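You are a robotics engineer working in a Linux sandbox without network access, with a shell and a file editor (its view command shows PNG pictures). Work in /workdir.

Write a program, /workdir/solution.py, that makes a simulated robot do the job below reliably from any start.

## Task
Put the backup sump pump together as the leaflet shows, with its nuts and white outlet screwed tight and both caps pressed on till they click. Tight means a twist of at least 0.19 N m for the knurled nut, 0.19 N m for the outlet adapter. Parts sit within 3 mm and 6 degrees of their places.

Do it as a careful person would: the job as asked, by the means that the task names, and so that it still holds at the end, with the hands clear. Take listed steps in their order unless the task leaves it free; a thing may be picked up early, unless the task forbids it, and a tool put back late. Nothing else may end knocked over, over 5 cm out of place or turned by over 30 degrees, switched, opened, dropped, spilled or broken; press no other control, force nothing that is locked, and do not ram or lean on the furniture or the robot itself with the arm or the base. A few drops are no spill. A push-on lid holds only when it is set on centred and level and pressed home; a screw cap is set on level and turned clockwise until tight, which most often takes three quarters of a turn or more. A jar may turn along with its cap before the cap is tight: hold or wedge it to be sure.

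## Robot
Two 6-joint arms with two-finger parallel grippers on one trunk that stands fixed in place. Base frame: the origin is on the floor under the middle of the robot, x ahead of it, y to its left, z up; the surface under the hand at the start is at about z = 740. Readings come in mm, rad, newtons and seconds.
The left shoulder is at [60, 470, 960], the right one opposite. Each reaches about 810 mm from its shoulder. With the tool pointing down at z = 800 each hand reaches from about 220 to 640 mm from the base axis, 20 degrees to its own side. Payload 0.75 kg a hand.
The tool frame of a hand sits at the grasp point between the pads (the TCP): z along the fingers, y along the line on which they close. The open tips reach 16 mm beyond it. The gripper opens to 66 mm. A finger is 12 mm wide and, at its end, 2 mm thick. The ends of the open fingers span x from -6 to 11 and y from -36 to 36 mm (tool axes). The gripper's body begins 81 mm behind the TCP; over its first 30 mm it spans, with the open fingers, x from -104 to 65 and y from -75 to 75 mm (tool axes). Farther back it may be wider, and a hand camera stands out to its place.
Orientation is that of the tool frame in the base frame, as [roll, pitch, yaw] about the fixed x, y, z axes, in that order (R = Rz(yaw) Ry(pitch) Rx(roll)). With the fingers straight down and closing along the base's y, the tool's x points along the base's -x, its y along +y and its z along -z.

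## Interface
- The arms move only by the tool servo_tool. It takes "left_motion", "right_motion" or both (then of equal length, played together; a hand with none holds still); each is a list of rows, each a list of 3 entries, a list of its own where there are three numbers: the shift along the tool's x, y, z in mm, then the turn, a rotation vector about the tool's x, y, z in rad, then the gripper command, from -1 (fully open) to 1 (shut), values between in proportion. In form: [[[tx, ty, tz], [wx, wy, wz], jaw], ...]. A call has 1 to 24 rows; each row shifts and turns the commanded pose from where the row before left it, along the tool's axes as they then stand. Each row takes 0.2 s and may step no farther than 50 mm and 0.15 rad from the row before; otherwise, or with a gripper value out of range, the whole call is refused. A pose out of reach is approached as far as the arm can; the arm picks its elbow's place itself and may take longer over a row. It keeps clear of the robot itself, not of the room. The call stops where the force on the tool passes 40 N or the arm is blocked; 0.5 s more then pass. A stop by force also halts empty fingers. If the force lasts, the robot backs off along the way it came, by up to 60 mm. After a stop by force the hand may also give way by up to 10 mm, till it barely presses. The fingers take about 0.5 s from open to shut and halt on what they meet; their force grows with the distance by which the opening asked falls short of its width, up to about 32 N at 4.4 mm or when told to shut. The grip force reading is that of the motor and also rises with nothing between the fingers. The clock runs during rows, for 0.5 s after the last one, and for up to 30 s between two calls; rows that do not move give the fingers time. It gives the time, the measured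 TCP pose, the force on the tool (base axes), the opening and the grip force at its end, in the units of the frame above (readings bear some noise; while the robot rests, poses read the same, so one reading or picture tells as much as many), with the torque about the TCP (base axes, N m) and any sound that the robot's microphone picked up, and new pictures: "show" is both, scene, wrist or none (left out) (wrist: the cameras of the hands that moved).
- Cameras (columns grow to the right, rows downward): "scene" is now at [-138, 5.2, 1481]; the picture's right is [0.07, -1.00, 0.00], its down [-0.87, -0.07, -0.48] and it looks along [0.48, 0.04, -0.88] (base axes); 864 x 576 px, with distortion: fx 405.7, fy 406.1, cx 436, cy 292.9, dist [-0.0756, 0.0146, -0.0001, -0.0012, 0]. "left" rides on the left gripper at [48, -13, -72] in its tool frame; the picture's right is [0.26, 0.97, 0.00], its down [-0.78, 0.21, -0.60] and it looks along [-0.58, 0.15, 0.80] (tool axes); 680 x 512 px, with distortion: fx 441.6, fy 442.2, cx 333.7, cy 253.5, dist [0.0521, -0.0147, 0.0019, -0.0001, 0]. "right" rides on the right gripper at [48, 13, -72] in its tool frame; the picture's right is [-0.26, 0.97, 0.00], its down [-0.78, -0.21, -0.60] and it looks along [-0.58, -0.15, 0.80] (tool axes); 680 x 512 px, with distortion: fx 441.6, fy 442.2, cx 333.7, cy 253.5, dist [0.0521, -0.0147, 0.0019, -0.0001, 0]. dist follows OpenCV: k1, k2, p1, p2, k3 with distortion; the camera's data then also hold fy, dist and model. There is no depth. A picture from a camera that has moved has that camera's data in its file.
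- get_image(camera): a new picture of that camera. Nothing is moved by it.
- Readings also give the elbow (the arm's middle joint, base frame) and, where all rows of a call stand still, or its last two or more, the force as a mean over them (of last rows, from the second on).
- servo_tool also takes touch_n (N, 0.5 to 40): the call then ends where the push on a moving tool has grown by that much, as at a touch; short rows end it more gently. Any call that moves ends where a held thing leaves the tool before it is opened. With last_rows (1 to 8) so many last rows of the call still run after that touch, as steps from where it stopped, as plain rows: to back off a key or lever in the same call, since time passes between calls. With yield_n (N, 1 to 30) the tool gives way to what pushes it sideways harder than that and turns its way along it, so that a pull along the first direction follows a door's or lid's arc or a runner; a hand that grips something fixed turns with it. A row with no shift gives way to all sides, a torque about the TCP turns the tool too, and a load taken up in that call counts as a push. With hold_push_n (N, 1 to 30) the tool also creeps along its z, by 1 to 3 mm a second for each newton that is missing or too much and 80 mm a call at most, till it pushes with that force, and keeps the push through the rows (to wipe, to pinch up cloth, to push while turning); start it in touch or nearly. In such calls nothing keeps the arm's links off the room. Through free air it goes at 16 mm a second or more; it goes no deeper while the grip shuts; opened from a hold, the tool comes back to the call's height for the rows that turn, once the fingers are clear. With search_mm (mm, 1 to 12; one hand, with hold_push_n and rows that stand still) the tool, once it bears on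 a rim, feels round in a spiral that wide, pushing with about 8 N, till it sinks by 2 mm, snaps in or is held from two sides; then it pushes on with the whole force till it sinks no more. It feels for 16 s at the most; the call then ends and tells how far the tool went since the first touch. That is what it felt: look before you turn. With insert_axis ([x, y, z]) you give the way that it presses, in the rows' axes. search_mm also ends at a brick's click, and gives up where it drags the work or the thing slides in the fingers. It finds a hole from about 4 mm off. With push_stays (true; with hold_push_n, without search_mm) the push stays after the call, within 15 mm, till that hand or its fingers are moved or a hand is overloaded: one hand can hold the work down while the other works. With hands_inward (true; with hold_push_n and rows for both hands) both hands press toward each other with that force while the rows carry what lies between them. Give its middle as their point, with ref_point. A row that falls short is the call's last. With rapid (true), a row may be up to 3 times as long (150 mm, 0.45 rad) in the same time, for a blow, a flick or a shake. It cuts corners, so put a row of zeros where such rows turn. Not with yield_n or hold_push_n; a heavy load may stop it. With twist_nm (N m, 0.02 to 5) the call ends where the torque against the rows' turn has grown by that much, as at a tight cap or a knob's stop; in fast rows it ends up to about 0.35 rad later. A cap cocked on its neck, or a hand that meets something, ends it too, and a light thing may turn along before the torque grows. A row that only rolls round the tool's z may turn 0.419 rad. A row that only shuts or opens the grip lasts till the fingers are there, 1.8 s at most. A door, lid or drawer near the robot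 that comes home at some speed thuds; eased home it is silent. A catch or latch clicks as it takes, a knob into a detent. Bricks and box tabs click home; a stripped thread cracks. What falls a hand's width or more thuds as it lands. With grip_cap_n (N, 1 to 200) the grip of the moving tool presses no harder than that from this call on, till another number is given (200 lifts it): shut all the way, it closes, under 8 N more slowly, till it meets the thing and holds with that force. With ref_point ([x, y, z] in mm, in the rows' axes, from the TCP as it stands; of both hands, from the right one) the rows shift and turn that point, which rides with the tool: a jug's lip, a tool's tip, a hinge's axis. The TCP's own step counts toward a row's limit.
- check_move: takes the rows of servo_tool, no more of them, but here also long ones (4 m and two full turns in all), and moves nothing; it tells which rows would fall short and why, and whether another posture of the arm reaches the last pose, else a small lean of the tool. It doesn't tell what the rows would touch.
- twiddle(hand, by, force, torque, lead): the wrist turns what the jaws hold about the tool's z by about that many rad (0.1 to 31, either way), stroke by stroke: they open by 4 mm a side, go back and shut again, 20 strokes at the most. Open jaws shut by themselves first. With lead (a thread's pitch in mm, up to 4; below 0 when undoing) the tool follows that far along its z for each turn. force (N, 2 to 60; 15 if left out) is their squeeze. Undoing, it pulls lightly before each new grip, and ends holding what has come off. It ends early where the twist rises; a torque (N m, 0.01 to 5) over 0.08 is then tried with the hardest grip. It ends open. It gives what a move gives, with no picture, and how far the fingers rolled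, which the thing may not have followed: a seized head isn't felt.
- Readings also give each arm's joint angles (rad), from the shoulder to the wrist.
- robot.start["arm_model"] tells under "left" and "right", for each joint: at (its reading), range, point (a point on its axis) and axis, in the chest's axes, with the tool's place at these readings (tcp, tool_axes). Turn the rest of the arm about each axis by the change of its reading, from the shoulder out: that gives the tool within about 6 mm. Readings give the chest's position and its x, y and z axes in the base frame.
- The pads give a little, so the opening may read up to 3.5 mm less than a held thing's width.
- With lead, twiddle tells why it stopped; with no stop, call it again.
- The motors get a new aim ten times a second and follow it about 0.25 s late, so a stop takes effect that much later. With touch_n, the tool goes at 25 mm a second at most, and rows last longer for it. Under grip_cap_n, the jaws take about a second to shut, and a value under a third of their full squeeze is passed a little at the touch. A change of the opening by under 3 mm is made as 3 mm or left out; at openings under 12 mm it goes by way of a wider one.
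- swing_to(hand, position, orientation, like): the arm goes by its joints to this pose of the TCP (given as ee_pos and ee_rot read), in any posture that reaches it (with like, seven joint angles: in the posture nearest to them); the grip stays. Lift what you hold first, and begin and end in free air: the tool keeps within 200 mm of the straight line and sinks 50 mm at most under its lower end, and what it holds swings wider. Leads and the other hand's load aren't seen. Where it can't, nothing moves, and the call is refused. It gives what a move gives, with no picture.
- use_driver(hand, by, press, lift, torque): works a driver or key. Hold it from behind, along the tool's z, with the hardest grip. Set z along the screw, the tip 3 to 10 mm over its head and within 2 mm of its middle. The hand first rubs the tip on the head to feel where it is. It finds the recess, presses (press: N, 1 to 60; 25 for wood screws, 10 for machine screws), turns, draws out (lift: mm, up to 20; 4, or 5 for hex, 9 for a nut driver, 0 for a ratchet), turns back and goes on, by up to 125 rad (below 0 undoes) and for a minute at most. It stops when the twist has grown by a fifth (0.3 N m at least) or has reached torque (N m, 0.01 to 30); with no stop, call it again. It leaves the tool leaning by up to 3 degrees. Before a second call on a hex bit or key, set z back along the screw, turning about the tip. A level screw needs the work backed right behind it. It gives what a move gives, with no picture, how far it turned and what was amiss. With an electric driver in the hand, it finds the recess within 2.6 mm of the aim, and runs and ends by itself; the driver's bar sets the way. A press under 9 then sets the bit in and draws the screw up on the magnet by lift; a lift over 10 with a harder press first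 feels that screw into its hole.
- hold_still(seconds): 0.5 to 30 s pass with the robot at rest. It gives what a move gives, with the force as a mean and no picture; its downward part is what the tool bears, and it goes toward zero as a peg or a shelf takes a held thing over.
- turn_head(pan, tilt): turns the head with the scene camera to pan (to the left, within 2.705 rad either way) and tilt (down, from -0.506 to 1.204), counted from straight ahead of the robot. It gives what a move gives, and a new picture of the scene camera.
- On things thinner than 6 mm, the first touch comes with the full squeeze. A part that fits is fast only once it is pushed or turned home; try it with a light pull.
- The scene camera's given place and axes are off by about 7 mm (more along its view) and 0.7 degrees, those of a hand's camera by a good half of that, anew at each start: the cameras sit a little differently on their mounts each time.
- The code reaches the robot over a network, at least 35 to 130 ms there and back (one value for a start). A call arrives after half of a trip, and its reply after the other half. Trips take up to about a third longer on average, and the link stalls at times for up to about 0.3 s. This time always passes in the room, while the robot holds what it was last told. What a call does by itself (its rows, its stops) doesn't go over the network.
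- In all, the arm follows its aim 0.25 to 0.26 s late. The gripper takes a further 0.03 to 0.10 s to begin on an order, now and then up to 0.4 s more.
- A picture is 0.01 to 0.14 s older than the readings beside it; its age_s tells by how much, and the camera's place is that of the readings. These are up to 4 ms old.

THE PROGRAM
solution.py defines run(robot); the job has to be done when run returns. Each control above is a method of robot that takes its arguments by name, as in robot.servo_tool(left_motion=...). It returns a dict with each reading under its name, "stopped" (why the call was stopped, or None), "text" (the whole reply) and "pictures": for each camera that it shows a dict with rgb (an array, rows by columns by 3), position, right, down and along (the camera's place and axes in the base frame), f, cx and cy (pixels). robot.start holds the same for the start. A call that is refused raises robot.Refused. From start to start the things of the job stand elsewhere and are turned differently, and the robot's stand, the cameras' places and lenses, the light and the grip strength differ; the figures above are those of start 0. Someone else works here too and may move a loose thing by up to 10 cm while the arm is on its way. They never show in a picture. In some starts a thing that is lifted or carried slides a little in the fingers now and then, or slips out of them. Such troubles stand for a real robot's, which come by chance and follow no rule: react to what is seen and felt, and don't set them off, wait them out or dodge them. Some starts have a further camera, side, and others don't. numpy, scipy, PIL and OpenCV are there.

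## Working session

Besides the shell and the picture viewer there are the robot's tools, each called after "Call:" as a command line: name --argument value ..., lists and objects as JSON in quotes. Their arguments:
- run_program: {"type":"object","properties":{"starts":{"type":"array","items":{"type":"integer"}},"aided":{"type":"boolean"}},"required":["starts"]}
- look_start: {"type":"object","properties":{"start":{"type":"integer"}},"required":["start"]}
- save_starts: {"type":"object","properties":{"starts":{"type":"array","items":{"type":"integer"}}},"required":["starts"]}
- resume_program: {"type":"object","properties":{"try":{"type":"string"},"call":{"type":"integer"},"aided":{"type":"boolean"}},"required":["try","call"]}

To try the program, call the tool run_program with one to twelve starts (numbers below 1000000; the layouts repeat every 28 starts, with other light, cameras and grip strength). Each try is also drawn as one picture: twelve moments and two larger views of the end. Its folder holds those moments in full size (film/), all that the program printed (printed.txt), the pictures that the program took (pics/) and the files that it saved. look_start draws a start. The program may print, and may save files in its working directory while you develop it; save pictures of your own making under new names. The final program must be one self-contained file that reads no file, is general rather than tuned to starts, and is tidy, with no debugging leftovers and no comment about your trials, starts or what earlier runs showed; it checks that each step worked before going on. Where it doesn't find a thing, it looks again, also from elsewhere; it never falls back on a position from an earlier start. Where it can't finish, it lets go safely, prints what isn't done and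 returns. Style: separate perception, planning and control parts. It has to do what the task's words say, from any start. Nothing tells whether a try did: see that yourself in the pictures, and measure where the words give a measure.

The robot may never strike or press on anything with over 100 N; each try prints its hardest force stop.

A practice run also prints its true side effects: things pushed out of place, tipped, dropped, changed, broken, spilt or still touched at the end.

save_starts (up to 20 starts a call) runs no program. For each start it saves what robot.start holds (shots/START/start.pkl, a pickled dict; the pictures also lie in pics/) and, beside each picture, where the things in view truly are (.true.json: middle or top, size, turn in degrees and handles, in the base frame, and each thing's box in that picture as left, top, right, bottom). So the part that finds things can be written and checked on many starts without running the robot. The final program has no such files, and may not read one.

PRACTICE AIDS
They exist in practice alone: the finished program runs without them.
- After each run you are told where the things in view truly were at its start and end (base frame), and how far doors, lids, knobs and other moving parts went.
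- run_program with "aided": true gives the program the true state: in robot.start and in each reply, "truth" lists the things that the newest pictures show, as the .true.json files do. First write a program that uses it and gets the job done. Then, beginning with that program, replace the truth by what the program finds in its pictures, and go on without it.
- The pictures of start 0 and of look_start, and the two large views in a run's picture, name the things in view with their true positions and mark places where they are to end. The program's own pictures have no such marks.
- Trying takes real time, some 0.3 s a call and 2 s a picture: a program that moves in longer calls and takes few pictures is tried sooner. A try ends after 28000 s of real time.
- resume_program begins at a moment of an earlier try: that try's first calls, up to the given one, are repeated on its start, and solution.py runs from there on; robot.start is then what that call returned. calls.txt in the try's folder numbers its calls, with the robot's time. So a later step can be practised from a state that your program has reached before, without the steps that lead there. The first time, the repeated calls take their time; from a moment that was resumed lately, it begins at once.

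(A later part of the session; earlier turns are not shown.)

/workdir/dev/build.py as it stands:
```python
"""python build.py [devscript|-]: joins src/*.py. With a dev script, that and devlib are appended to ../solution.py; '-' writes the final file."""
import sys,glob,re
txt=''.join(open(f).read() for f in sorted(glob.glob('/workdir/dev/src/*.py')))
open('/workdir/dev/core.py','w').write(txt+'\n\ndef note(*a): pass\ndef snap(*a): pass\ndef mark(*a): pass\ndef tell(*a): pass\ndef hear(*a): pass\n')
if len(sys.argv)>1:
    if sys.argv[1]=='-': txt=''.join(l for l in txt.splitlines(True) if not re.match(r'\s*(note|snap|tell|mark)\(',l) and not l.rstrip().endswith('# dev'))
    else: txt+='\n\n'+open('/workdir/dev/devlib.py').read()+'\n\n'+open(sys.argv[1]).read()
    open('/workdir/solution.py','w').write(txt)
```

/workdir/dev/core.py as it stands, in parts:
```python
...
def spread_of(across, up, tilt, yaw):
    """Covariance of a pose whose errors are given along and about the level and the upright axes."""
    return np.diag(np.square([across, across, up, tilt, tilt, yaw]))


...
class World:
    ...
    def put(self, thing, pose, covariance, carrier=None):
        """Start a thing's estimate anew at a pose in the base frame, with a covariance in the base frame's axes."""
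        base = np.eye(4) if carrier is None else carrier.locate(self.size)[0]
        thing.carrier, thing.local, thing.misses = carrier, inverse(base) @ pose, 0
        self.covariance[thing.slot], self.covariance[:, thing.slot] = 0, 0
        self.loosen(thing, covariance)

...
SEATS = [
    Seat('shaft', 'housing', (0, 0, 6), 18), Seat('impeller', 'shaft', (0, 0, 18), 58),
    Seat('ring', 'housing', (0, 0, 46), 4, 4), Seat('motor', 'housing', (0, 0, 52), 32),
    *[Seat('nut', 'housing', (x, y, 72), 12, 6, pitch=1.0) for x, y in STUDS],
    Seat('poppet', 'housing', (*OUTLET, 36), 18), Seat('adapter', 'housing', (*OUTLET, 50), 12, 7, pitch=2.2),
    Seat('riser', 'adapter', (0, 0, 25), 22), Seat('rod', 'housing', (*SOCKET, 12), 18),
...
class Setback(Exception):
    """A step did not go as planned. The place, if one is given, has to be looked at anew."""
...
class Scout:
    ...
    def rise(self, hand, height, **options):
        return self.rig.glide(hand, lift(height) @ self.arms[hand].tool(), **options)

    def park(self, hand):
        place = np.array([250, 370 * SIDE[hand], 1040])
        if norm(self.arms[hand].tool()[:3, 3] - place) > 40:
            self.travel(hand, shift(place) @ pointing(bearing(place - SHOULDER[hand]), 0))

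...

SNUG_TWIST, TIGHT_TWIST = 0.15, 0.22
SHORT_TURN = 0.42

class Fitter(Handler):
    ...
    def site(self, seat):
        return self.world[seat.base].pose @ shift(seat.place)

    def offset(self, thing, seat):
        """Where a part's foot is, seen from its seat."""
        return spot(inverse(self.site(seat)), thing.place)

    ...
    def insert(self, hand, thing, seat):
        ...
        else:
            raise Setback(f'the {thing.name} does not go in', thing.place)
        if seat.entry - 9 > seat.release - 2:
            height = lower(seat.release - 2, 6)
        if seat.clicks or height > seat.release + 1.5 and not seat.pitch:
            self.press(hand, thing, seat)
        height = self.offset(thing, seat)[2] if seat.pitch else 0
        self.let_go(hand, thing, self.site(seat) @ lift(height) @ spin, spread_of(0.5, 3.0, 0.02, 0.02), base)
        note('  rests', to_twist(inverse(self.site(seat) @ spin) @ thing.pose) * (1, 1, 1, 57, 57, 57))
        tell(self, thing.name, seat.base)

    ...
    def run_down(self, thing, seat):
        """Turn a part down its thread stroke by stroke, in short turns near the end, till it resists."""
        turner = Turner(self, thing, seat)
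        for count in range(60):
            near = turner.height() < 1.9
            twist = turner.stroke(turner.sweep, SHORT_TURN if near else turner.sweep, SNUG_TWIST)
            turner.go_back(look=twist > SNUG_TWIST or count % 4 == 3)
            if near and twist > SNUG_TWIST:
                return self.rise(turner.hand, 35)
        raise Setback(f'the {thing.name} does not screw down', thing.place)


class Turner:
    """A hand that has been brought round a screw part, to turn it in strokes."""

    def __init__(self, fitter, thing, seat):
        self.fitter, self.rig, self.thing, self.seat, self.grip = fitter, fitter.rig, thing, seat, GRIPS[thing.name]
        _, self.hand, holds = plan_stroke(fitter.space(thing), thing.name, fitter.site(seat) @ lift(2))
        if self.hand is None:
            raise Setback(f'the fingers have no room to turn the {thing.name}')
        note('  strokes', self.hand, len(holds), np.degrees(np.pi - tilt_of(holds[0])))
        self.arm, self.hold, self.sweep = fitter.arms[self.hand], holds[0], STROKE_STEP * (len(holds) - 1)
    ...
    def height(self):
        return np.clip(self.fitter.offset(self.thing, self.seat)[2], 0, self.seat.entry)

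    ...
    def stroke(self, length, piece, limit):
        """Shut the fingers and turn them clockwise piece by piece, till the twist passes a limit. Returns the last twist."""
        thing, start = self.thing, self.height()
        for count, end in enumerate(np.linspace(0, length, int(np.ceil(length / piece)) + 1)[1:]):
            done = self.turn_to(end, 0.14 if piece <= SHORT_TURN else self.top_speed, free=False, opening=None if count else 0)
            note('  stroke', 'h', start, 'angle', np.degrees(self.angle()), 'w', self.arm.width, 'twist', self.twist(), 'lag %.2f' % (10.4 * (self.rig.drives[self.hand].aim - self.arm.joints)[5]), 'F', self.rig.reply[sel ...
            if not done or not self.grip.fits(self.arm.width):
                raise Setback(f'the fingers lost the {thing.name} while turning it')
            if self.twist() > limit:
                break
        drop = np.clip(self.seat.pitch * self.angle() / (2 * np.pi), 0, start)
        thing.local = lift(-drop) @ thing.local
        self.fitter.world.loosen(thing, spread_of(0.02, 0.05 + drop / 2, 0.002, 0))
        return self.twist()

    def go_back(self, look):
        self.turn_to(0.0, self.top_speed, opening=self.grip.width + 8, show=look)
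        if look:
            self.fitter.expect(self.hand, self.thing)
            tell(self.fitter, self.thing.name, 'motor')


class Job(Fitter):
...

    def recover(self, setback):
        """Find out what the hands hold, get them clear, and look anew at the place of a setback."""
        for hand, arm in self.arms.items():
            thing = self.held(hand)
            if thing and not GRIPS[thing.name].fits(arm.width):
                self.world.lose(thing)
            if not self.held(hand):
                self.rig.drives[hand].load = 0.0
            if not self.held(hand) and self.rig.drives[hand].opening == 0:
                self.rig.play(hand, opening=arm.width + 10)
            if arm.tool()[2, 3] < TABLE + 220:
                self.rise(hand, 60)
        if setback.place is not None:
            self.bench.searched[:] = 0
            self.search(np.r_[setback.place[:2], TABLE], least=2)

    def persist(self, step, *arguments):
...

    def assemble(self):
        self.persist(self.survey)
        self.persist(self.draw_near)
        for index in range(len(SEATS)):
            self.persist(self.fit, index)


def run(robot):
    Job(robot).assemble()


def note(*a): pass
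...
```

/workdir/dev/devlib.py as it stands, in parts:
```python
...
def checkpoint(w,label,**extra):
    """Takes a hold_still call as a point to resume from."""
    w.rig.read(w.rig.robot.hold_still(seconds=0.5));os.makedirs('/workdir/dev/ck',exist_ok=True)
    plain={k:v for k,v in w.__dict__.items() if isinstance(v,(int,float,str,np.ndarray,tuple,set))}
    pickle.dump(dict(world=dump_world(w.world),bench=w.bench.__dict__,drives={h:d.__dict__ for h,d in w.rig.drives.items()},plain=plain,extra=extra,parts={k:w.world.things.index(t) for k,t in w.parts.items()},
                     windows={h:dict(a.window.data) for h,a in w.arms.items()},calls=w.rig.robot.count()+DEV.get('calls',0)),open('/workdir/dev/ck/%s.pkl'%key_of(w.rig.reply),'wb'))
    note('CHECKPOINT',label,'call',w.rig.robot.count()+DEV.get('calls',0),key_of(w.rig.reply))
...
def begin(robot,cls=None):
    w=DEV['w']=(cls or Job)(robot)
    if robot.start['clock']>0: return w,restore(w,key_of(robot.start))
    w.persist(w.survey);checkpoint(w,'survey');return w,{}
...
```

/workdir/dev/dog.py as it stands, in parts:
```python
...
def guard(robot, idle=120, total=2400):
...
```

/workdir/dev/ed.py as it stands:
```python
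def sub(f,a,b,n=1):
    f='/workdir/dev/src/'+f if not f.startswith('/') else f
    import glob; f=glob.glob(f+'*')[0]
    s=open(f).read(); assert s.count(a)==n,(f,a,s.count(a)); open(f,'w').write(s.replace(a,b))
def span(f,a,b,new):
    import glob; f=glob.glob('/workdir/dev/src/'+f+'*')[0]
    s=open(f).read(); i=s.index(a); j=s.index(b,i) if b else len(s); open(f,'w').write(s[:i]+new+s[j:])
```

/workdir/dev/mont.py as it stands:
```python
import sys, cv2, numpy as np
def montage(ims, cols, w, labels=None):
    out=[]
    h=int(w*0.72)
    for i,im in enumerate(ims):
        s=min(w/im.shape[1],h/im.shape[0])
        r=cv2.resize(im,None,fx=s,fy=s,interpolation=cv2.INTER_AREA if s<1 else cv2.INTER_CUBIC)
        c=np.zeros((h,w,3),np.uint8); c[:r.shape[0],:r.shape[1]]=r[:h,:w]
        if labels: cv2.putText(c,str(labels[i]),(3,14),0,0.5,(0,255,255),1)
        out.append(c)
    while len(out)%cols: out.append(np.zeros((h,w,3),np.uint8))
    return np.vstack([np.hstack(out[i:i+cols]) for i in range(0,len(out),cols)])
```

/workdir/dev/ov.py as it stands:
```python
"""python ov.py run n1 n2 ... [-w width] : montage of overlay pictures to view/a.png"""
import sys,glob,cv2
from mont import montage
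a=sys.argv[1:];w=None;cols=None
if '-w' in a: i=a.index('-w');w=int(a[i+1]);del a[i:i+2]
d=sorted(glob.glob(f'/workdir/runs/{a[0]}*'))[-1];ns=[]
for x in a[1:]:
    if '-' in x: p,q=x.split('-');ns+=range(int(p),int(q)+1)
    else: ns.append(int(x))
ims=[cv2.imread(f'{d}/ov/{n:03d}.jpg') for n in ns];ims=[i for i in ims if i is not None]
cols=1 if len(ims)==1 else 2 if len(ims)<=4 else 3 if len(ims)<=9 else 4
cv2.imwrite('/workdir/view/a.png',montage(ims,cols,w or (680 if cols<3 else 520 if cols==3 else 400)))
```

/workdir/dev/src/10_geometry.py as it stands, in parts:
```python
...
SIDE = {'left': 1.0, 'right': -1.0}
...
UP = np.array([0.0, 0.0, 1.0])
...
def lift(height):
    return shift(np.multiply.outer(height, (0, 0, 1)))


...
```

```bash
cd /workdir; W=200 dev/lg 037_start3 | grep -v -E ' pic |settle|  at |pump housing| leg ' | awk '/stroke h/{ if ($4>1.9) next } {print}' | cut -c1-150 | sed 's/TRUE knurled nut in housing/N/; s/TRUE pump motor in housing/MOT/; s/foot \[[^]]*\]//' | head -260 | awk '/stroke h/{ if ($10<0.1 && $1<740) next } {print}'; W=200 dev/lg 038_start0 | grep -v -E ' pic |pump housing'
```

```text
 343.1 [real 0] ===== nut
 344.3   anchor None [ 0.1 -0.1  0.1 -0.3 -0.1  0.1] F [3.5, -5.0, -1.7] M [0.0, -0.04, 0.01]
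 354.6   shut nut 23.8 28.8
 356.4   in hand [ 0.3 -0.2 -0.4 -0.5 -1.1  0. ]
 368.4   lowered 4 [-0.4 -0.4  5.5 -0.4 -0.7  0. ] [2.1, -2.8, 5.5]
 368.4    N [-0.5 63.7 78. ]  tilt 0 yaw -60.0
 371.4   rests [-0.2 -0.3  5.1  0.6 -0.6 -0. ]
 371.4    N [-0.5 63.7 78. ]  tilt 0 yaw -60.0
 371.4   strokes left 28 0.0
 397.8    MOT [-0.7 -0.6 52. ]  tilt 0 yaw -94.0
 397.8    N [-0.5 63.7 76. ]  tilt 0 yaw 122.0
 416.9    MOT [-0.7 -0.6 52. ]  tilt 0 yaw -94.0
 416.9    N [-0.5 63.7 75. ]  tilt 0 yaw -56.0
 437.3    MOT [-0.7 -0.6 52. ]  tilt 0 yaw -94.0
 437.3    N [-0.5 63.7 73. ]  tilt 0 yaw 126.0
 449.8   stroke h 1.72 angle 111.84 w 23.5 twist 0.12 lag 0.08 F [6.5, -6.8, -0.4] off [-1.1 -0.7 13.4]
 476.6    MOT [-0.7 -0.6 52. ]  tilt 0 yaw -94.0
 476.6    N [-0.5 63.7 72. ]  tilt 0 yaw -54.0
 480.2   stroke h 0.99 angle 43.44 w 23.1 twist 0.14 lag 0.24 F [-7.3, 6.5, 5.0] off [-0.1 -0.9 12.6]
 481.6   stroke h 0.99 angle 65.63 w 23.1 twist 0.22 lag 0.30 F [-12.6, 10.5, 3.8] off [-0.5 -1.  12.5]
 483.4    MOT [-0.8  0.4 52.5]  tilt 1 yaw -94.0
 483.4    N [-0.5 63.7 72. ]  tilt 0 yaw -110.0
 486.1 [real 239] CHECKPOINT nut call 192 486.1_829_-3696
 486.1 [real 239] ===== nut
 501.4   shut nut 24.0 29.2
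 503.2   in hand [-0.8  0.1 -0.3 -0.1  1.7  0.2]
 513.6   lowered 4 [-0.3 -0.6  4.6 -0.5 -0.4  0.1] [0.3, -1.4, 7.0]
 513.6    N [-55.9 -32.4  78. ]  tilt 0 yaw -68.0
 513.6    N [-0.5 63.7 72. ]  tilt 0 yaw -114.0
 516.6   rests [-0.5 -0.5  4.5  0.4 -0.7 -0. ]
 516.6    N [-55.9 -32.4  78. ]  tilt 0 yaw -68.0
 516.6    N [-0.5 63.7 72. ]  tilt 0 yaw -114.0
 516.6   strokes left 21 0.0
 540.2    MOT [-0.8  0.4 53.5]  tilt 2 yaw -94.0
 540.2    N [-55.9 -32.4  77. ]  tilt 0 yaw -107.0
 540.2    N [-0.5 63.7 72. ]  tilt 0 yaw -114.0
 558.2    MOT [-0.8  0.4 53.5]  tilt 2 yaw -94.0
 558.2    N [-55.9 -32.4  76. ]  tilt 0 yaw -148.0
 558.2    N [-0.5 63.7 72. ]  tilt 0 yaw -114.0
 576.2    MOT [-0.8  0.4 53.5]  tilt 2 yaw -94.0
 576.2    N [-55.9 -32.4  75. ]  tilt 0 yaw 173.0
 576.2    N [-0.5 63.7 72. ]  tilt 0 yaw -114.0
 594.2    MOT [-0.8  0.4 52.5]  tilt 1 yaw -94.0
 594.2    N [-55.9 -32.4  73. ]  tilt 0 yaw 139.0
 594.2    N [-0.5 63.7 72. ]  tilt 0 yaw -113.0
 598.0   stroke h 1.52 angle 39.18 w 24.0 twist 0.1 lag 0.06 F [-4.2, 3.9, 1.5] off [ 0.2 -0.4 13. ]
 599.5   stroke h 1.52 angle 59.21 w 24.0 twist 0.1 lag 0.08 F [-5.4, 4.9, -0.2] off [ 0.1 -0.2 13.2]
 606.5   stroke h 1.25 angle 19.01 w 23.8 twist 0.1 lag 0.12 F [3.0, -3.7, -6.0] off [ 0.4  0.2 13.2]
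 610.7   stroke h 1.25 angle 79.04 w 23.8 twist 0.1 lag 0.13 F [8.5, -7.9, -0.7] off [ 0.5 -0.2 13.1]
 633.9    MOT [-0.7 -0.6 52. ]  tilt 0 yaw -94.0
 633.9    N [-55.9 -32.4  72. ]  tilt 0 yaw 100.0
 633.9    N [-0.5 63.7 72. ]  tilt 0 yaw -109.0
 637.5   stroke h 0.7 angle 38.82 w 23.8 twist 0.13 lag 0.15 F [3.7, -4.0, -9.3] off [ 0.5 -0.  11.8]
 638.9   stroke h 0.7 angle 58.92 w 23.8 twist 0.13 lag 0.16 F [-0.3, 0.2, -12.1] off [ 0.5 -0.1 11.9]
 640.3   stroke h 0.7 angle 78.95 w 23.8 twist 0.14 lag 0.16 F [9.4, -8.5, -4.7] off [ 0.4  0.  11.7]
 645.7   stroke h 0.43 angle 18.58 w 23.3 twist 0.17 lag 0.19 F [3.6, -3.9, -11.0] off [-0.3 -0.6 10.8]
 647.0    MOT [-0.7 -0.6 52. ]  tilt 0 yaw -94.0
 647.0    N [-55.9 -32.4  72. ]  tilt 0 yaw -18.0
 647.0    N [-0.5 63.7 72. ]  tilt 0 yaw -107.0
 649.7 [real 482] CHECKPOINT nut call 275 649.7_1410_-3698
 649.7 [real 482] ===== nut
 658.4   anchor None [0. 0. 0. 0. 0. 0.] F [1.2, 0.8, -1.7] M [0.09, -0.13, 0.03]
 673.1   shut nut 23.8 28.7
 675.0   in hand [ 0.7 -0.  -0.2  0.3  1.   0.1]
 685.9   lowered 4 [ 0.5 -0.1  6.2 -0.9 -0.1  0. ] [1.2, 0.5, 6.7]
 685.9    N [-55.9 -32.4  72. ]  tilt 0 yaw -17.0
 685.9    N [ 55.4 -32.6  78. ]  tilt 0 yaw 152.0
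 685.9    N [-0.5 63.7 72. ]  tilt 0 yaw -107.0
 688.5   rests [-0.1 -0.   6.1 -0.8  0.3 -0. ]
 688.5    N [-55.9 -32.4  72. ]  tilt 0 yaw -17.0
 688.5    N [ 55.4 -32.6  78. ]  tilt 0 yaw 152.0
 688.5    N [-0.5 63.7 72. ]  tilt 0 yaw -107.0
 688.5   strokes left 27 0.0
 731.0    MOT [-0.7 -0.6 52. ]  tilt 0 yaw -94.0
 731.0    N [-55.9 -32.4  72. ]  tilt 0 yaw -13.0
 731.0    N [ 55.4 -32.6  76. ]  tilt 0 yaw -5.0
 731.0    N [-0.5 63.7 72. ]  tilt 0 yaw -107.0
 749.8    MOT [-0.7 -0.6 52. ]  tilt 0 yaw -94.0
 749.8    N [-55.9 -32.4  72. ]  tilt 0 yaw -8.0
 749.8    N [ 55.4 -32.6  75. ]  tilt 0 yaw -163.0
 749.8    N [-0.5 63.7 72. ]  tilt 0 yaw -107.0
 769.2    MOT [-0.7 -0.6 52. ]  tilt 0 yaw -94.0
 769.2    N [-55.9 -32.4  72. ]  tilt 0 yaw -2.0
 769.2    N [ 55.4 -32.6  74. ]  tilt 0 yaw 46.0
 769.2    N [-0.5 63.7 72. ]  tilt 0 yaw -107.0
 771.4   stroke h 1.8 angle 21.13 w 23.3 twist -0.03 lag 0.05 F [7.4, -10.7, -7.3] off [ 0.4 -0.3 13.6]
 772.8   stroke h 1.8 angle 42.59 w 23.3 twist 0.05 lag 0.10 F [-4.2, 5.2, 3.0] off [ 0.4 -0.3 13.3]
 774.2   stroke h 1.8 angle 64.52 w 23.3 twist 0.04 lag 0.07 F [8.2, -11.8, -7.2] off [ 0.  -0.1 13.5]
 775.6   stroke h 1.8 angle 86.24 w 23.3 twist 0.02 lag 0.05 F [12.6, -16.9, -6.1] off [-0.2 -0.  13.4]
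 777.0   stroke h 1.8 angle 107.71 w 23.3 twist 0.02 lag 0.09 F [9.3, -11.9, -5.5] off [-0.   0.2 13.1]
 778.4   stroke h 1.8 angle 129.29 w 23.3 twist 0.03 lag 0.11 F [10.1, -11.9, -6.3] off [ 0.   0.2 13.1]
 782.8   stroke h 1.44 angle 20.98 w 23.8 twist 0.03 lag 0.10 F [4.3, -6.5, 9.4] off [ 0.7  0.3 13.5]
 784.2   stroke h 1.44 angle 43.06 w 23.8 twist 0.01 lag 0.05 F [4.7, -7.1, 9.0] off [ 0.5  0.  13.4]
 785.7   stroke h 1.44 angle 64.43 w 23.8 twist 0.04 lag 0.11 F [1.6, -2.7, 6.4] off [ 0.4  0.  13.3]
 787.1   stroke h 1.44 angle 86.16 w 23.8 twist 0.01 lag 0.09 F [10.8, -13.9, -5.3] off [ 0.2 -0.1 13.4]
 788.6   stroke h 1.44 angle 107.9 w 23.8 twist 0.04 lag 0.08 F [5.5, -9.6, -8.7] off [ 0.1 -0.3 13.7]
 790.1   stroke h 1.44 angle 129.53 w 23.8 twist 0.03 lag 0.08 F [5.3, -7.2, -7.7] off [-0.  -0.2 13.5]
 794.1   stroke h 1.08 angle 21.05 w 23.8 twist 0.02 lag 0.06 F [-5.8, 7.5, 1.7] off [-0.8 -0.3 12.6]
 795.5   stroke h 1.08 angle 42.76 w 23.8 twist -0.01 lag 0.04 F [8.8, -11.7, -3.3] off [-0.9  0.3 12.6]
 797.0   stroke h 1.08 angle 64.32 w 23.8 twist 0.02 lag 0.07 F [6.7, -9.2, -6.6] off [-0.8  0.5 12.7]
 798.4   stroke h 1.08 angle 86.26 w 23.8 twist 0.04 lag 0.02 F [9.6, -11.9, -2.4] off [-0.6  1.  12.6]
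 799.8   stroke h 1.08 angle 107.33 w 23.8 twist 0.03 lag 0.13 F [11.0, -13.8, -3.8] off [-0.2  1.1 12.6]
 801.2   stroke h 1.08 angle 129.35 w 23.8 twist 0.05 lag 0.05 F [12.8, -17.1, -5.1] off [-0.3  1.2 12.7]
 805.2   stroke h 0.72 angle 21.09 w 23.3 twist 0.04 lag 0.08 F [5.3, -8.7, -9.8] off [ 0.6  0.2 12.5]
 806.6   stroke h 0.72 angle 42.88 w 23.3 twist 0.06 lag 0.05 F [8.5, -12.6, -9.8] off [ 0.5 -0.1 12.5]
 808.0   stroke h 0.72 angle 64.37 w 23.3 twist 0.09 lag 0.10 F [6.8, -9.3, -9.7] off [ 0.4 -0.1 12.4]
 809.4   stroke h 0.72 angle 86.32 w 23.3 twist 0.03 lag 0.05 F [6.8, -9.6, -3.3] off [ 0.4 -0.1 12.4]
 810.8   stroke h 0.72 angle 107.97 w 23.3 twist 0.04 lag 0.05 F [10.2, -14.3, -4.1] off [-0.  -0.2 12.4]
 812.2   stroke h 0.72 angle 129.36 w 23.3 twist 0.06 lag 0.11 F [8.3, -13.0, -5.4] off [-0.1 -0.5 12.4]
 814.7    MOT [-0.7 -0.6 52. ]  tilt 0 yaw -94.0
 814.7    N [-55.9 -32.4  72. ]  tilt 0 yaw 19.0
 814.7    N [ 55.4 -32.6  72. ]  tilt 0 yaw -112.0
 814.7    N [-0.5 63.7 72. ]  tilt 0 yaw -106.0
 816.9   stroke h 0.36 angle 20.85 w 23.3 twist 0.09 lag 0.12 F [4.3, -6.3, -8.0] off [-0.4 -0.2 12.6]
 818.3   stroke h 0.36 angle 41.85 w 23.3 twist 0.13 lag 0.24 F [0.3, -1.0, 3.1] off [-0.4 -0.1 12.3]
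 819.7   stroke h 0.36 angle 63.4 w 23.1 twist 0.16 lag 0.26 F [9.1, -12.5, -8.1] off [-0.8  0.4 12.4]
 821.5    MOT [-0.7 -0.6 52. ]  tilt 0 yaw -94.0
 821.5    N [-55.9 -32.4  72. ]  tilt 0 yaw 19.0
 821.5    N [ 55.4 -32.6  72. ]  tilt 0 yaw -167.0
 821.5    N [-0.5 63.7 72. ]  tilt 0 yaw -106.0
 824.2 [real 773] CHECKPOINT nut call 354 824.2_308_-3694
 824.2   strokes left 25 0.0
 834.8 [real 781] == nut 4
 834.8    MOT [-0.7 -0.6 52. ]  tilt 0 yaw -94.0
 834.8    N [-55.9 -32.4  72. ]  tilt 0 yaw 19.0
 834.8    N [ 55.4 -32.6  72. ]  tilt 0 yaw -167.0
 834.8    N [-0.5 63.7 72. ]  tilt 0 yaw -106.0
 837.1   stroke h 0.0 angle 23.39 w 23.5 twist 0.11 lag 0.19 F [-10.0, 9.3, 2.2] off [-0.3  0.5 12.1]
 838.7    MOT [-0.7 -0.6 52. ]  tilt 0 yaw -94.0
 838.7    N [-55.9 -32.4  72. ]  tilt 0 yaw 19.0
 838.7    N [ 55.4 -32.6  72. ]  tilt 0 yaw -167.0
 838.7    N [-0.5 63.7 72. ]  tilt 0 yaw -106.0
 840.8   stroke h 0.0 angle 23.4 w 23.5 twist 0.08 lag 0.14 F [-7.9, 6.1, 1.4] off [-0.8  1.6 12.6]
 842.2    MOT [-0.7 -0.6 52. ]  tilt 0 yaw -94.0
 842.2    N [-54.9 -32.3  72. ]  tilt 0 yaw 19.0
 842.2    N [ 56.4 -32.6  72. ]  tilt 0 yaw -167.0
 842.2    N [ 0.5 63.8 72. ]  tilt 0 yaw -106.0
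 843.9   stroke h 0.0 angle 23.26 w 23.5 twist 0.05 lag 0.15 F [-10.8, 8.4, 0.7] off [-1.1  1.  11.9]
 845.5    MOT [-0.7 -0.6 52. ]  tilt 0 yaw -94.0
 845.5    N [-54.9 -32.3  72. ]  tilt 0 yaw 19.0
 845.5    N [ 56.4 -32.6  72. ]  tilt 0 yaw -167.0
 845.5    N [ 0.5 63.8 72. ]  tilt 0 yaw -106.0
 847.0   strokes left 21 0.0
 855.8 [real 811] == nut 5
 855.8    MOT [-0.7 -0.6 52. ]  tilt 0 yaw -94.0
 855.8    N [-54.9 -32.3  72. ]  tilt 0 yaw 19.0
 855.8    N [ 56.4 -32.6  72. ]  tilt 0 yaw -167.0
 855.8    N [ 0.5 63.8 72. ]  tilt 0 yaw -106.0
 857.9   stroke h 0.31 angle 23.56 w 24.0 twist 0.0 lag 0.13 F [-5.3, 6.3, 0.4] off [ 0.3  0.3 12.4]
 859.3    MOT [-0.7 -0.6 52. ]  tilt 0 yaw -94.0
 859.3    N [-54.9 -32.3  72. ]  tilt 0 yaw -5.0
 859.3    N [ 56.4 -32.6  72. ]  tilt 0 yaw -166.0
 859.3    N [ 0.5 63.8 72. ]  tilt 0 yaw -106.0
 861.4   stroke h 0.22 angle 22.74 w 23.3 twist 0.09 lag 0.22 F [-5.7, 5.1, -0.1] off [-0.1 -0.6 10.6]
 862.8    MOT [-0.7 -0.6 52. ]  tilt 0 yaw -94.0
 862.8    N [-54.9 -32.3  72. ]  tilt 0 yaw -25.0
 862.8    N [ 56.4 -32.6  72. ]  tilt 0 yaw -166.0
 862.8    N [ 0.5 63.8 72. ]  tilt 0 yaw -106.0
 864.5   stroke h 0.13 angle 21.95 w 23.3 twist 0.2 lag 0.35 F [-4.7, 4.0, 0.1] off [ 1.   0.7 11.2]
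 865.9    MOT [-0.7 -0.6 52. ]  tilt 0 yaw -94.0
 865.9    N [-54.9 -32.3  72. ]  tilt 0 yaw -47.0
 865.9    N [ 56.4 -32.6  72. ]  tilt 0 yaw -166.0
 865.9    N [ 0.5 63.8 72. ]  tilt 0 yaw -106.0
 867.5   strokes left 27 0.0
 874.1 [real 838] == nut 6
 874.1    MOT [-0.7 -0.6 52. ]  tilt 0 yaw -94.0
 874.1    N [-54.9 -32.3  72. ]  tilt 0 yaw -47.0
 874.1    N [ 56.4 -32.6  72. ]  tilt 0 yaw -166.0
 874.1    N [ 0.5 63.8 72. ]  tilt 0 yaw -106.0
 876.5   stroke h 0.27 angle 23.17 w 23.3 twist 0.15 lag 0.25 F [8.1, -10.1, -4.6] off [ 0.   0.2 11.6]
 877.9    MOT [-0.7 -0.6 52. ]  tilt 0 yaw -94.0
 877.9    N [-54.9 -32.3  72. ]  tilt 0 yaw -47.0
 877.9    N [ 56.4 -32.6  72. ]  tilt 0 yaw 172.0
 877.9    N [ 0.5 63.8 72. ]  tilt 0 yaw -106.0
 880.1   stroke h 0.18 angle 22.48 w 24.0 twist 0.13 lag 0.28 F [4.0, -6.4, 9.0] off [ 1.3  0.  11.6]
 881.5    MOT [-0.7 -0.6 52. ]  tilt 0 yaw -94.0
 881.5    N [-54.9 -32.3  72. ]  tilt 0 yaw -47.0
 881.5    N [ 56.4 -32.6  72. ]  tilt 0 yaw 160.0
 881.5    N [ 0.5 63.8 72. ]  tilt 0 yaw -106.0
 883.5   stroke h 0.11 angle 21.59 w 23.5 twist 0.33 lag 0.43 F [2.3, -3.2, -7.5] off [ 1.4  0.6 10.9]
 884.7    MOT [-0.7 -0.6 52. ]  tilt 0 yaw -94.0
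 884.7    N [-54.9 -32.3  72. ]  tilt 0 yaw -47.0
 884.7    N [ 56.4 -32.6  72. ]  tilt 0 yaw 151.0
 884.7    N [ 0.5 63.8 72. ]  tilt 0 yaw -106.0
 887.4 [real 863] CHECKPOINT round call 384 887.4_306_-3694
 887.4   strokes left 25 0.0
 898.2 [real 870] == nut 4
 898.2    MOT [-0.7 -0.6 52. ]  tilt 0 yaw -94.0
 898.2    N [-54.9 -32.3  72. ]  tilt 0 yaw -47.0
 898.2    N [ 56.4 -32.6  72. ]  tilt 0 yaw 151.0
 898.2    N [ 0.5 63.8 72. ]  tilt 0 yaw -106.0
 900.6   stroke h 0.0 angle 23.37 w 23.5 twist 0.1 lag 0.17 F [-1.5, 1.0, 2.7] off [-1.7  2.4 11.9]
 902.0    MOT [-0.7 -0.6 52. ]  tilt 0 yaw -94.0
 902.0    N [-54.9 -32.3  72. ]  tilt 0 yaw -47.0
 902.0    N [ 56.4 -32.6  72. ]  tilt 0 yaw 151.0
 902.0    N [ 0.5 63.8 72. ]  tilt 0 yaw -106.0
 904.2   stroke h 0.0 angle 23.34 w 23.3 twist 0.1 lag 0.19 F [-9.5, 9.8, 1.7] off [-0.2 -1.9 10.8]
 905.9    MOT [-0.7 -0.6 52. ]  tilt 0 yaw -94.0
 905.9    N [-54.9 -32.3  72. ]  tilt 0 yaw -47.0
 905.9    N [ 55.3 -31.6  72. ]  tilt 0 yaw 151.0
 905.9    N [-0.5 63.7 72. ]  tilt 0 yaw -106.0
 907.8   stroke h 0.0 angle 22.76 w 23.1 twist 0.22 lag 0.35 F [-12.1, 9.3, 2.7] off [ 3.2 -5.5 11.5]
 909.1    MOT [-0.7 -0.6 52. ]  tilt 0 yaw -94.0
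 909.1    N [-54.8 -33.3  72. ]  tilt 0 yaw -47.0
 909.1    N [ 55.3 -31.6  72. ]  tilt 0 yaw 151.0
 909.1    N [-0.5 63.7 72. ]  tilt 0 yaw -106.0
 910.6   strokes left 21 0.0
 919.5 [real 900] == nut 5
 919.5    MOT [-0.7 -0.6 52. ]  tilt 0 yaw -94.0
 919.5    N [-54.8 -33.3  72. ]  tilt 0 yaw -47.0
 919.5    N [ 55.3 -31.6  72. ]  tilt 0 yaw 151.0
 919.5    N [-0.5 63.7 72. ]  tilt 0 yaw -106.0
 921.6   stroke h 0.07 angle 22.71 w 24.0 twist 0.16 lag 0.33 F [-0.8, 0.4, -8.4] off [-0.3 -0.9 10.3]
 923.0    MOT [-0.7 -0.6 52. ]  tilt 0 yaw -94.0
 923.0    N [-54.8 -33.3  72. ]  tilt 0 yaw -67.0
 923.0    N [ 55.3 -31.6  72. ]  tilt 0 yaw 151.0
 923.0    N [-0.5 63.7 72. ]  tilt 0 yaw -106.0
 925.2   stroke h 0.0 angle 21.28 w 23.5 twist 0.32 lag 0.53 F [-4.8, 4.3, 0.0] off [ 0.4 -0.6 12. ]
 926.6    MOT [-0.7 -0.6 52. ]  tilt 0 yaw -94.0
 926.6    N [-54.8 -33.3  72. ]  tilt 0 yaw -74.0
 926.6    N [ 55.3 -31.6  72. ]  tilt 0 yaw 151.0
 926.6    N [-0.5 63.7 72. ]  tilt 0 yaw -106.0
 928.3   stroke h 0.0 angle 20.78 w 23.5 twist 0.36 lag 0.62 F [-6.5, 4.1, 1.4] off [ 0.7 -0.2 12.2]
 929.6    MOT [-0.7 -0.6 52. ]  tilt 0 yaw -94.0
 279.4 [real 0] ===== motor
 279.4 leg motor left goal 12.14 goal [6.1 5.8] lean 27.0
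 280.4   anchor None [ 0.  -0.   0.2  0.  -0.4 -0.1] F [3.3, -4.5, -1.1] M [-0.12, 0.01, 0.04]
 290.8   settle [ 1.5 -0.6  0. ]
 291.8   settle [ 1.6 -0.1  1.1]
 292.6   settle [ 1.3 -0.2  2.1]
 293.3   settle [-0.5 -0.2 -0.9]
 294.8   shut motor 55.0 31.8
 294.8   slide [-6.4 19.   0. ] torque 13.005895661566923 left [-6.4 19.   0. ]
 296.8   slide [-6.4 19.   0. ] torque 12.665457845132078 left [ 2.1  5.  -0.4]
 298.9   in hand [-0.7 -0.2 -1.5 -0.4 -0.4 -0.1]
 313.9   at [-0.1 -4.6 46.5 -1.4 -0.4 -0.6]
 315.4   at [ 1.7 -1.3 37.1 -0.6 -0.6 -0.4]
 315.4   settle [1.  1.8 2.1]
 316.4   settle [ 0.1  1.1 -0. ]
 317.2   settle [ 0.1 -0.5 -1.1]
 318.5   lowered 23 [ 0.  -1.4 22.9 -0.4 -0.1 -0.1] [0.0, -0.5, -2.1]
 318.5    TRUE pump motor in housing [ 0.2 -1.3 74. ] foot [814.0, 888.0] tilt 0 yaw 98.0
 320.6   lowered -2.0 [ 0.1 -1.4  1.  -0.2 -0.4  0.1] [-0.7, 0.7, 1.9]
 320.6    TRUE pump motor in housing [ 0.2 -1.3 52.5] foot [792.0, 867.0] tilt 1 yaw 98.0
 323.7   rests [ 0.1 -0.7 -0.   0.2  0.   0.1]
 323.7    TRUE pump motor in housing [ 0.2 -1.3 52. ] foot [792.0, 865.0] tilt 0 yaw 98.0
 325.2 [real 48] CHECKPOINT motor call 125 325.2_-36_-3509
 334.1 [real 53] == end
```

```bash
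cd /workdir; W=200 dev/lg 037_start3 | grep -v -E ' pic |settle|  at |pump housing| leg |pump motor' | tail -22 | cut -c1-150 | sed 's/TRUE knurled nut in housing/N/; s/foot \[[^]]*\]//'; ls runs/037_start3/ov | tail -4; ls start0/pics; python dev/ov.py 037_start3 $(ls runs/037_start3/ov | grep jpg | tail -6 | head -2 | sed 's/.jpg//; s/^0*//')
```

```text
 929.6    N [-54.8 -33.3  72. ]  tilt 0 yaw -74.0
 929.6    N [ 55.3 -31.6  72. ]  tilt 0 yaw 151.0
 929.6    N [-0.5 63.7 72. ]  tilt 0 yaw -106.0
 931.2   strokes left 27 0.0
 937.7 [real 927] == nut 6
 937.7    N [-54.8 -33.3  72. ]  tilt 0 yaw -74.0
 937.7    N [ 55.3 -31.6  72. ]  tilt 0 yaw 151.0
 937.7    N [-0.5 63.7 72. ]  tilt 0 yaw -106.0
 940.0   stroke h 0.15 angle 21.62 w 23.3 twist 0.34 lag 0.53 F [3.9, -5.8, -2.7] off [-1.3 -0.1 11.4]
 941.4    N [-54.8 -33.3  72. ]  tilt 0 yaw -74.0
 941.4    N [ 55.3 -31.6  72. ]  tilt 0 yaw 147.0
 941.4    N [-0.5 63.7 72. ]  tilt 0 yaw -106.0
 943.6   stroke h 0.07 angle 21.99 w 23.5 twist 0.31 lag 0.44 F [-6.1, 8.5, 1.8] off [ 1.3 -0.3 12.7]
 944.8    N [-54.8 -33.3  72. ]  tilt 0 yaw -74.0
 944.8    N [ 55.3 -31.6  72. ]  tilt 0 yaw 147.0
 944.8    N [-0.5 63.7 72. ]  tilt 0 yaw -106.0
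 946.6   stroke h 0.0 angle 21.47 w 23.3 twist 0.32 lag 0.47 F [4.8, -7.2, -4.2] off [-1.1 -0.7  9.5]
 948.0    N [-54.8 -33.3  72. ]  tilt 0 yaw -74.0
 948.0    N [ 55.3 -31.6  72. ]  tilt 0 yaw 147.0
 948.0    N [-0.5 63.7 72. ]  tilt 0 yaw -106.0
 950.6 [real 948] CHECKPOINT round call 414 950.6_305_-3694
 960.3 [real 953] == end
078.jpg
078.pkl
079.jpg
079.pkl
000_left.json
000_left.png
000_right.json
000_right.png
000_scene.json
000_scene.png
```

View /workdir/view/a.png

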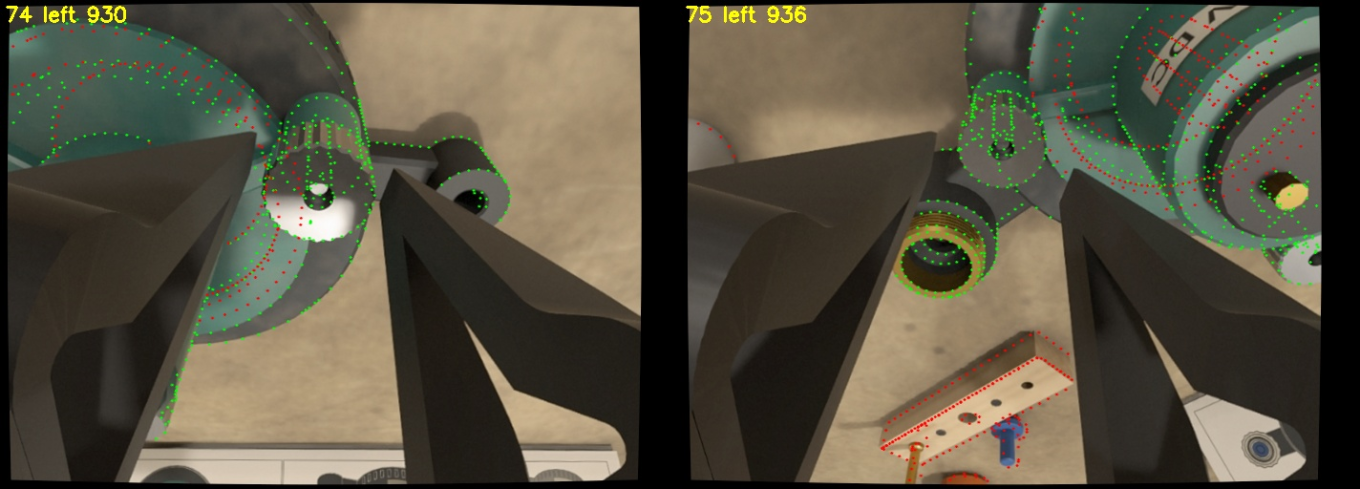

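```bash
cd /workdir/dev; python - <<'EOF'
from ed import *
sub('80',"SNUG_TWIST, TIGHT_TWIST = 0.15, 0.22\nSHORT_TURN = 0.42","SNUG_TWIST, TIGHT_TWIST, SURE_TWIST = 0.15, 0.215, 0.29\nFINE_TURN, SHORT_TURN = 0.12, 0.42")
sub('80',"near = turner.height() < 1.9","near = turner.height() < 0.35 + 0.45 * seat.pitch")
sub('80',"""        raise Setback(f'the {thing.name} does not screw down', thing.place)
""","""        raise Setback(f'the {thing.name} does not screw down', thing.place)

    def tighten(self, thing, seat):
        \"\"\"Turn a part that has been run down, in fine steps, till it withstands the twist that makes it tight.\"\"\"
        turner = Turner(self, thing, seat)
        for wanted in np.maximum(SURE_TWIST - 0.015 * np.arange(10), TIGHT_TWIST):
            twist = turner.stroke(min(turner.sweep, 6 * FINE_TURN), FINE_TURN, wanted)
            turner.go_back(look=True)
            if twist > wanted:
                return self.rise(turner.hand, 35)
        raise Setback(f'the {thing.name} does not get tight')
""")
sub('80',"""                raise Setback(f'the fingers lost the {thing.name} while turning it')
""","""                thing.local = lift(min(0, 0.5 - start)) @ thing.local
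                raise Setback(f'the fingers lost the {thing.name} while turning it')
""")
sub('80',"spread_of(0.02, 0.05 + drop / 2, 0.002, 0)","spread_of(0.02, 0.02, 0.002, 0)")
sub('80',"""        note('  rests',""","""        if seat.pitch and abs(self.offset(thing, seat)[2] - seat.release) < 2:
            self.world.put(thing, self.site(seat) @ lift(seat.release), spread_of(0.3, 0.05, 0.01, 0.02), base)
        note('  rests',""")
span('80',"    def assemble(self):","def run(",'''    def steps(self):
        """The steps of the job. Like screw parts are all run down first, and then tightened in two rounds."""
        steps = [(self.draw_near,)]
        for name, group in itertools.groupby(range(len(SEATS)), lambda index: SEATS[index].name):
            group = list(group)
            steps += [(self.fit, index) for index in group]
            if SEATS[group[0]].pitch:
                steps += [(self.fasten, index) for index in group[::-1] * min(len(group), 2)]
        return steps

    def assemble(self):
        self.persist(self.survey)
        for step in self.steps():
            self.persist(*step)


''')
sub('80',"    def recover(self",'''    def fasten(self, index):
        note('===== tighten', SEATS[index].name, index)
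        self.tighten(self.parts[index], SEATS[index])

    def recover(self''')
EOF
cat > y1.py <<'EOF'
def run(robot):
    robot=guard(robot,total=5400)
    w,extra=begin(robot);steps=w.steps()
    first=extra.get('i',0)
    if 'k' in extra: first=[i for i,s in enumerate(steps) if s[0]==w.fit and s[1]==extra['k']][0]
    try:
        for i in range(first,len(steps)):
            s=steps[i];w.persist(*s);checkpoint(w,s[0].__name__+' '+(SEATS[s[1]].name if s[1:] else ''),i=i+1)
    except Setback as e: note('GIVEN UP',e);print('given up',e)
    for h in SIDE: w.park(h)
    note('== end')
EOF
python build.py y1.py; python -c "import core"
```

```text
(no output)
```

Call:
resume_program --try "037_start3" --call 414 --aided true

```text
start 3: the program ran to its end; ended at 1556 s after 259 calls; force stops 1, the hardest at 40 N; side effects: none; picture: runs/039_start3/film.png
truly, at the start (base frame, mm): pump housing middle [414.0, 80.0, 782.0], turned -94.0 degrees; impeller shaft middle [540.0, -95.0, 782.0], turned -90.0 degrees; impeller middle [380.0, 580.0, 766.0], turned 141.0 degrees; seal ring middle [328.0, 386.0, 755.0], turned -86.0 degrees; pump motor middle [487.0, 347.0, 776.0], turned 168.0 degrees; check poppet middle [587.0, -158.0, 759.0], turned -55.0 degrees; riser pipe middle [303.0, -105.0, 780.0], turned 96.0 degrees; float rod middle [540.0, -215.0, 811.0], turned -90.0 degrees; float bumper middle [344.0, -283.0, 747.0], turned 70.0 degrees; float middle [643.0, -269.0, 765.0], turned 157.0 degrees; knurled nut middle [291.0, 170.0, 748.0], turned -72.0 degrees; knurled nut middle [449.0, -136.0, 748.0], turned -175.0 degrees; knurled nut middle [532.0, 209.0, 748.0], turned -113.0 degrees; terminal cap middle [603.0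, 490.0, 750.0], turned -108.0 degrees; outlet adapter middle [347.0, -176.0, 763.0], turned -57.0 degrees; float stop middle [238.0, 66.0, 749.0], turned 77.0 degrees
truly, at the end (base frame, mm): pump housing middle [414.0, 81.0, 782.0], turned -94.0 degrees; seal ring middle [414.0, 86.0, 789.0], turned -80.0 degrees; pump motor middle [424.0, 87.0, 828.0], turned -94.0 degrees; check poppet middle [406.0, -31.0, 795.0], turned -36.0 degrees; riser pipe middle [407.0, -30.0, 855.0], turned 151.0 degrees; float rod middle [421.0, 203.0, 815.0], turned 71.0 degrees; float bumper middle [421.0, 203.0, 777.0], turned 9.0 degrees; float middle [422.0, 203.0, 809.0], turned -69.0 degrees; knurled nut middle [386.0, 144.0, 820.0], turned -74.0 degrees; knurled nut middle [378.0, 34.0, 820.0], turned 147.0 degrees; knurled nut middle [478.0, 83.0, 820.0], turned -106.0 degrees; terminal cap middle [414.0, 88.0, 864.0], turned -173.0 degrees; outlet adapter middle [406.0, -31.0, 814.0], turned -31.0 degrees; float stop middle [421.0, 203.0, 882.0], turned 70.0 degrees; utility light switch middle [500.0, -546.0, 1204.0], turned to 50.0 degrees (shut 0.0, open 50.0)
truly, parts that move: utility light switch turns from 0 (shut) to 50 (open) degrees: 50 at the start, 50 to 50 on the way, 50 at the end
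```

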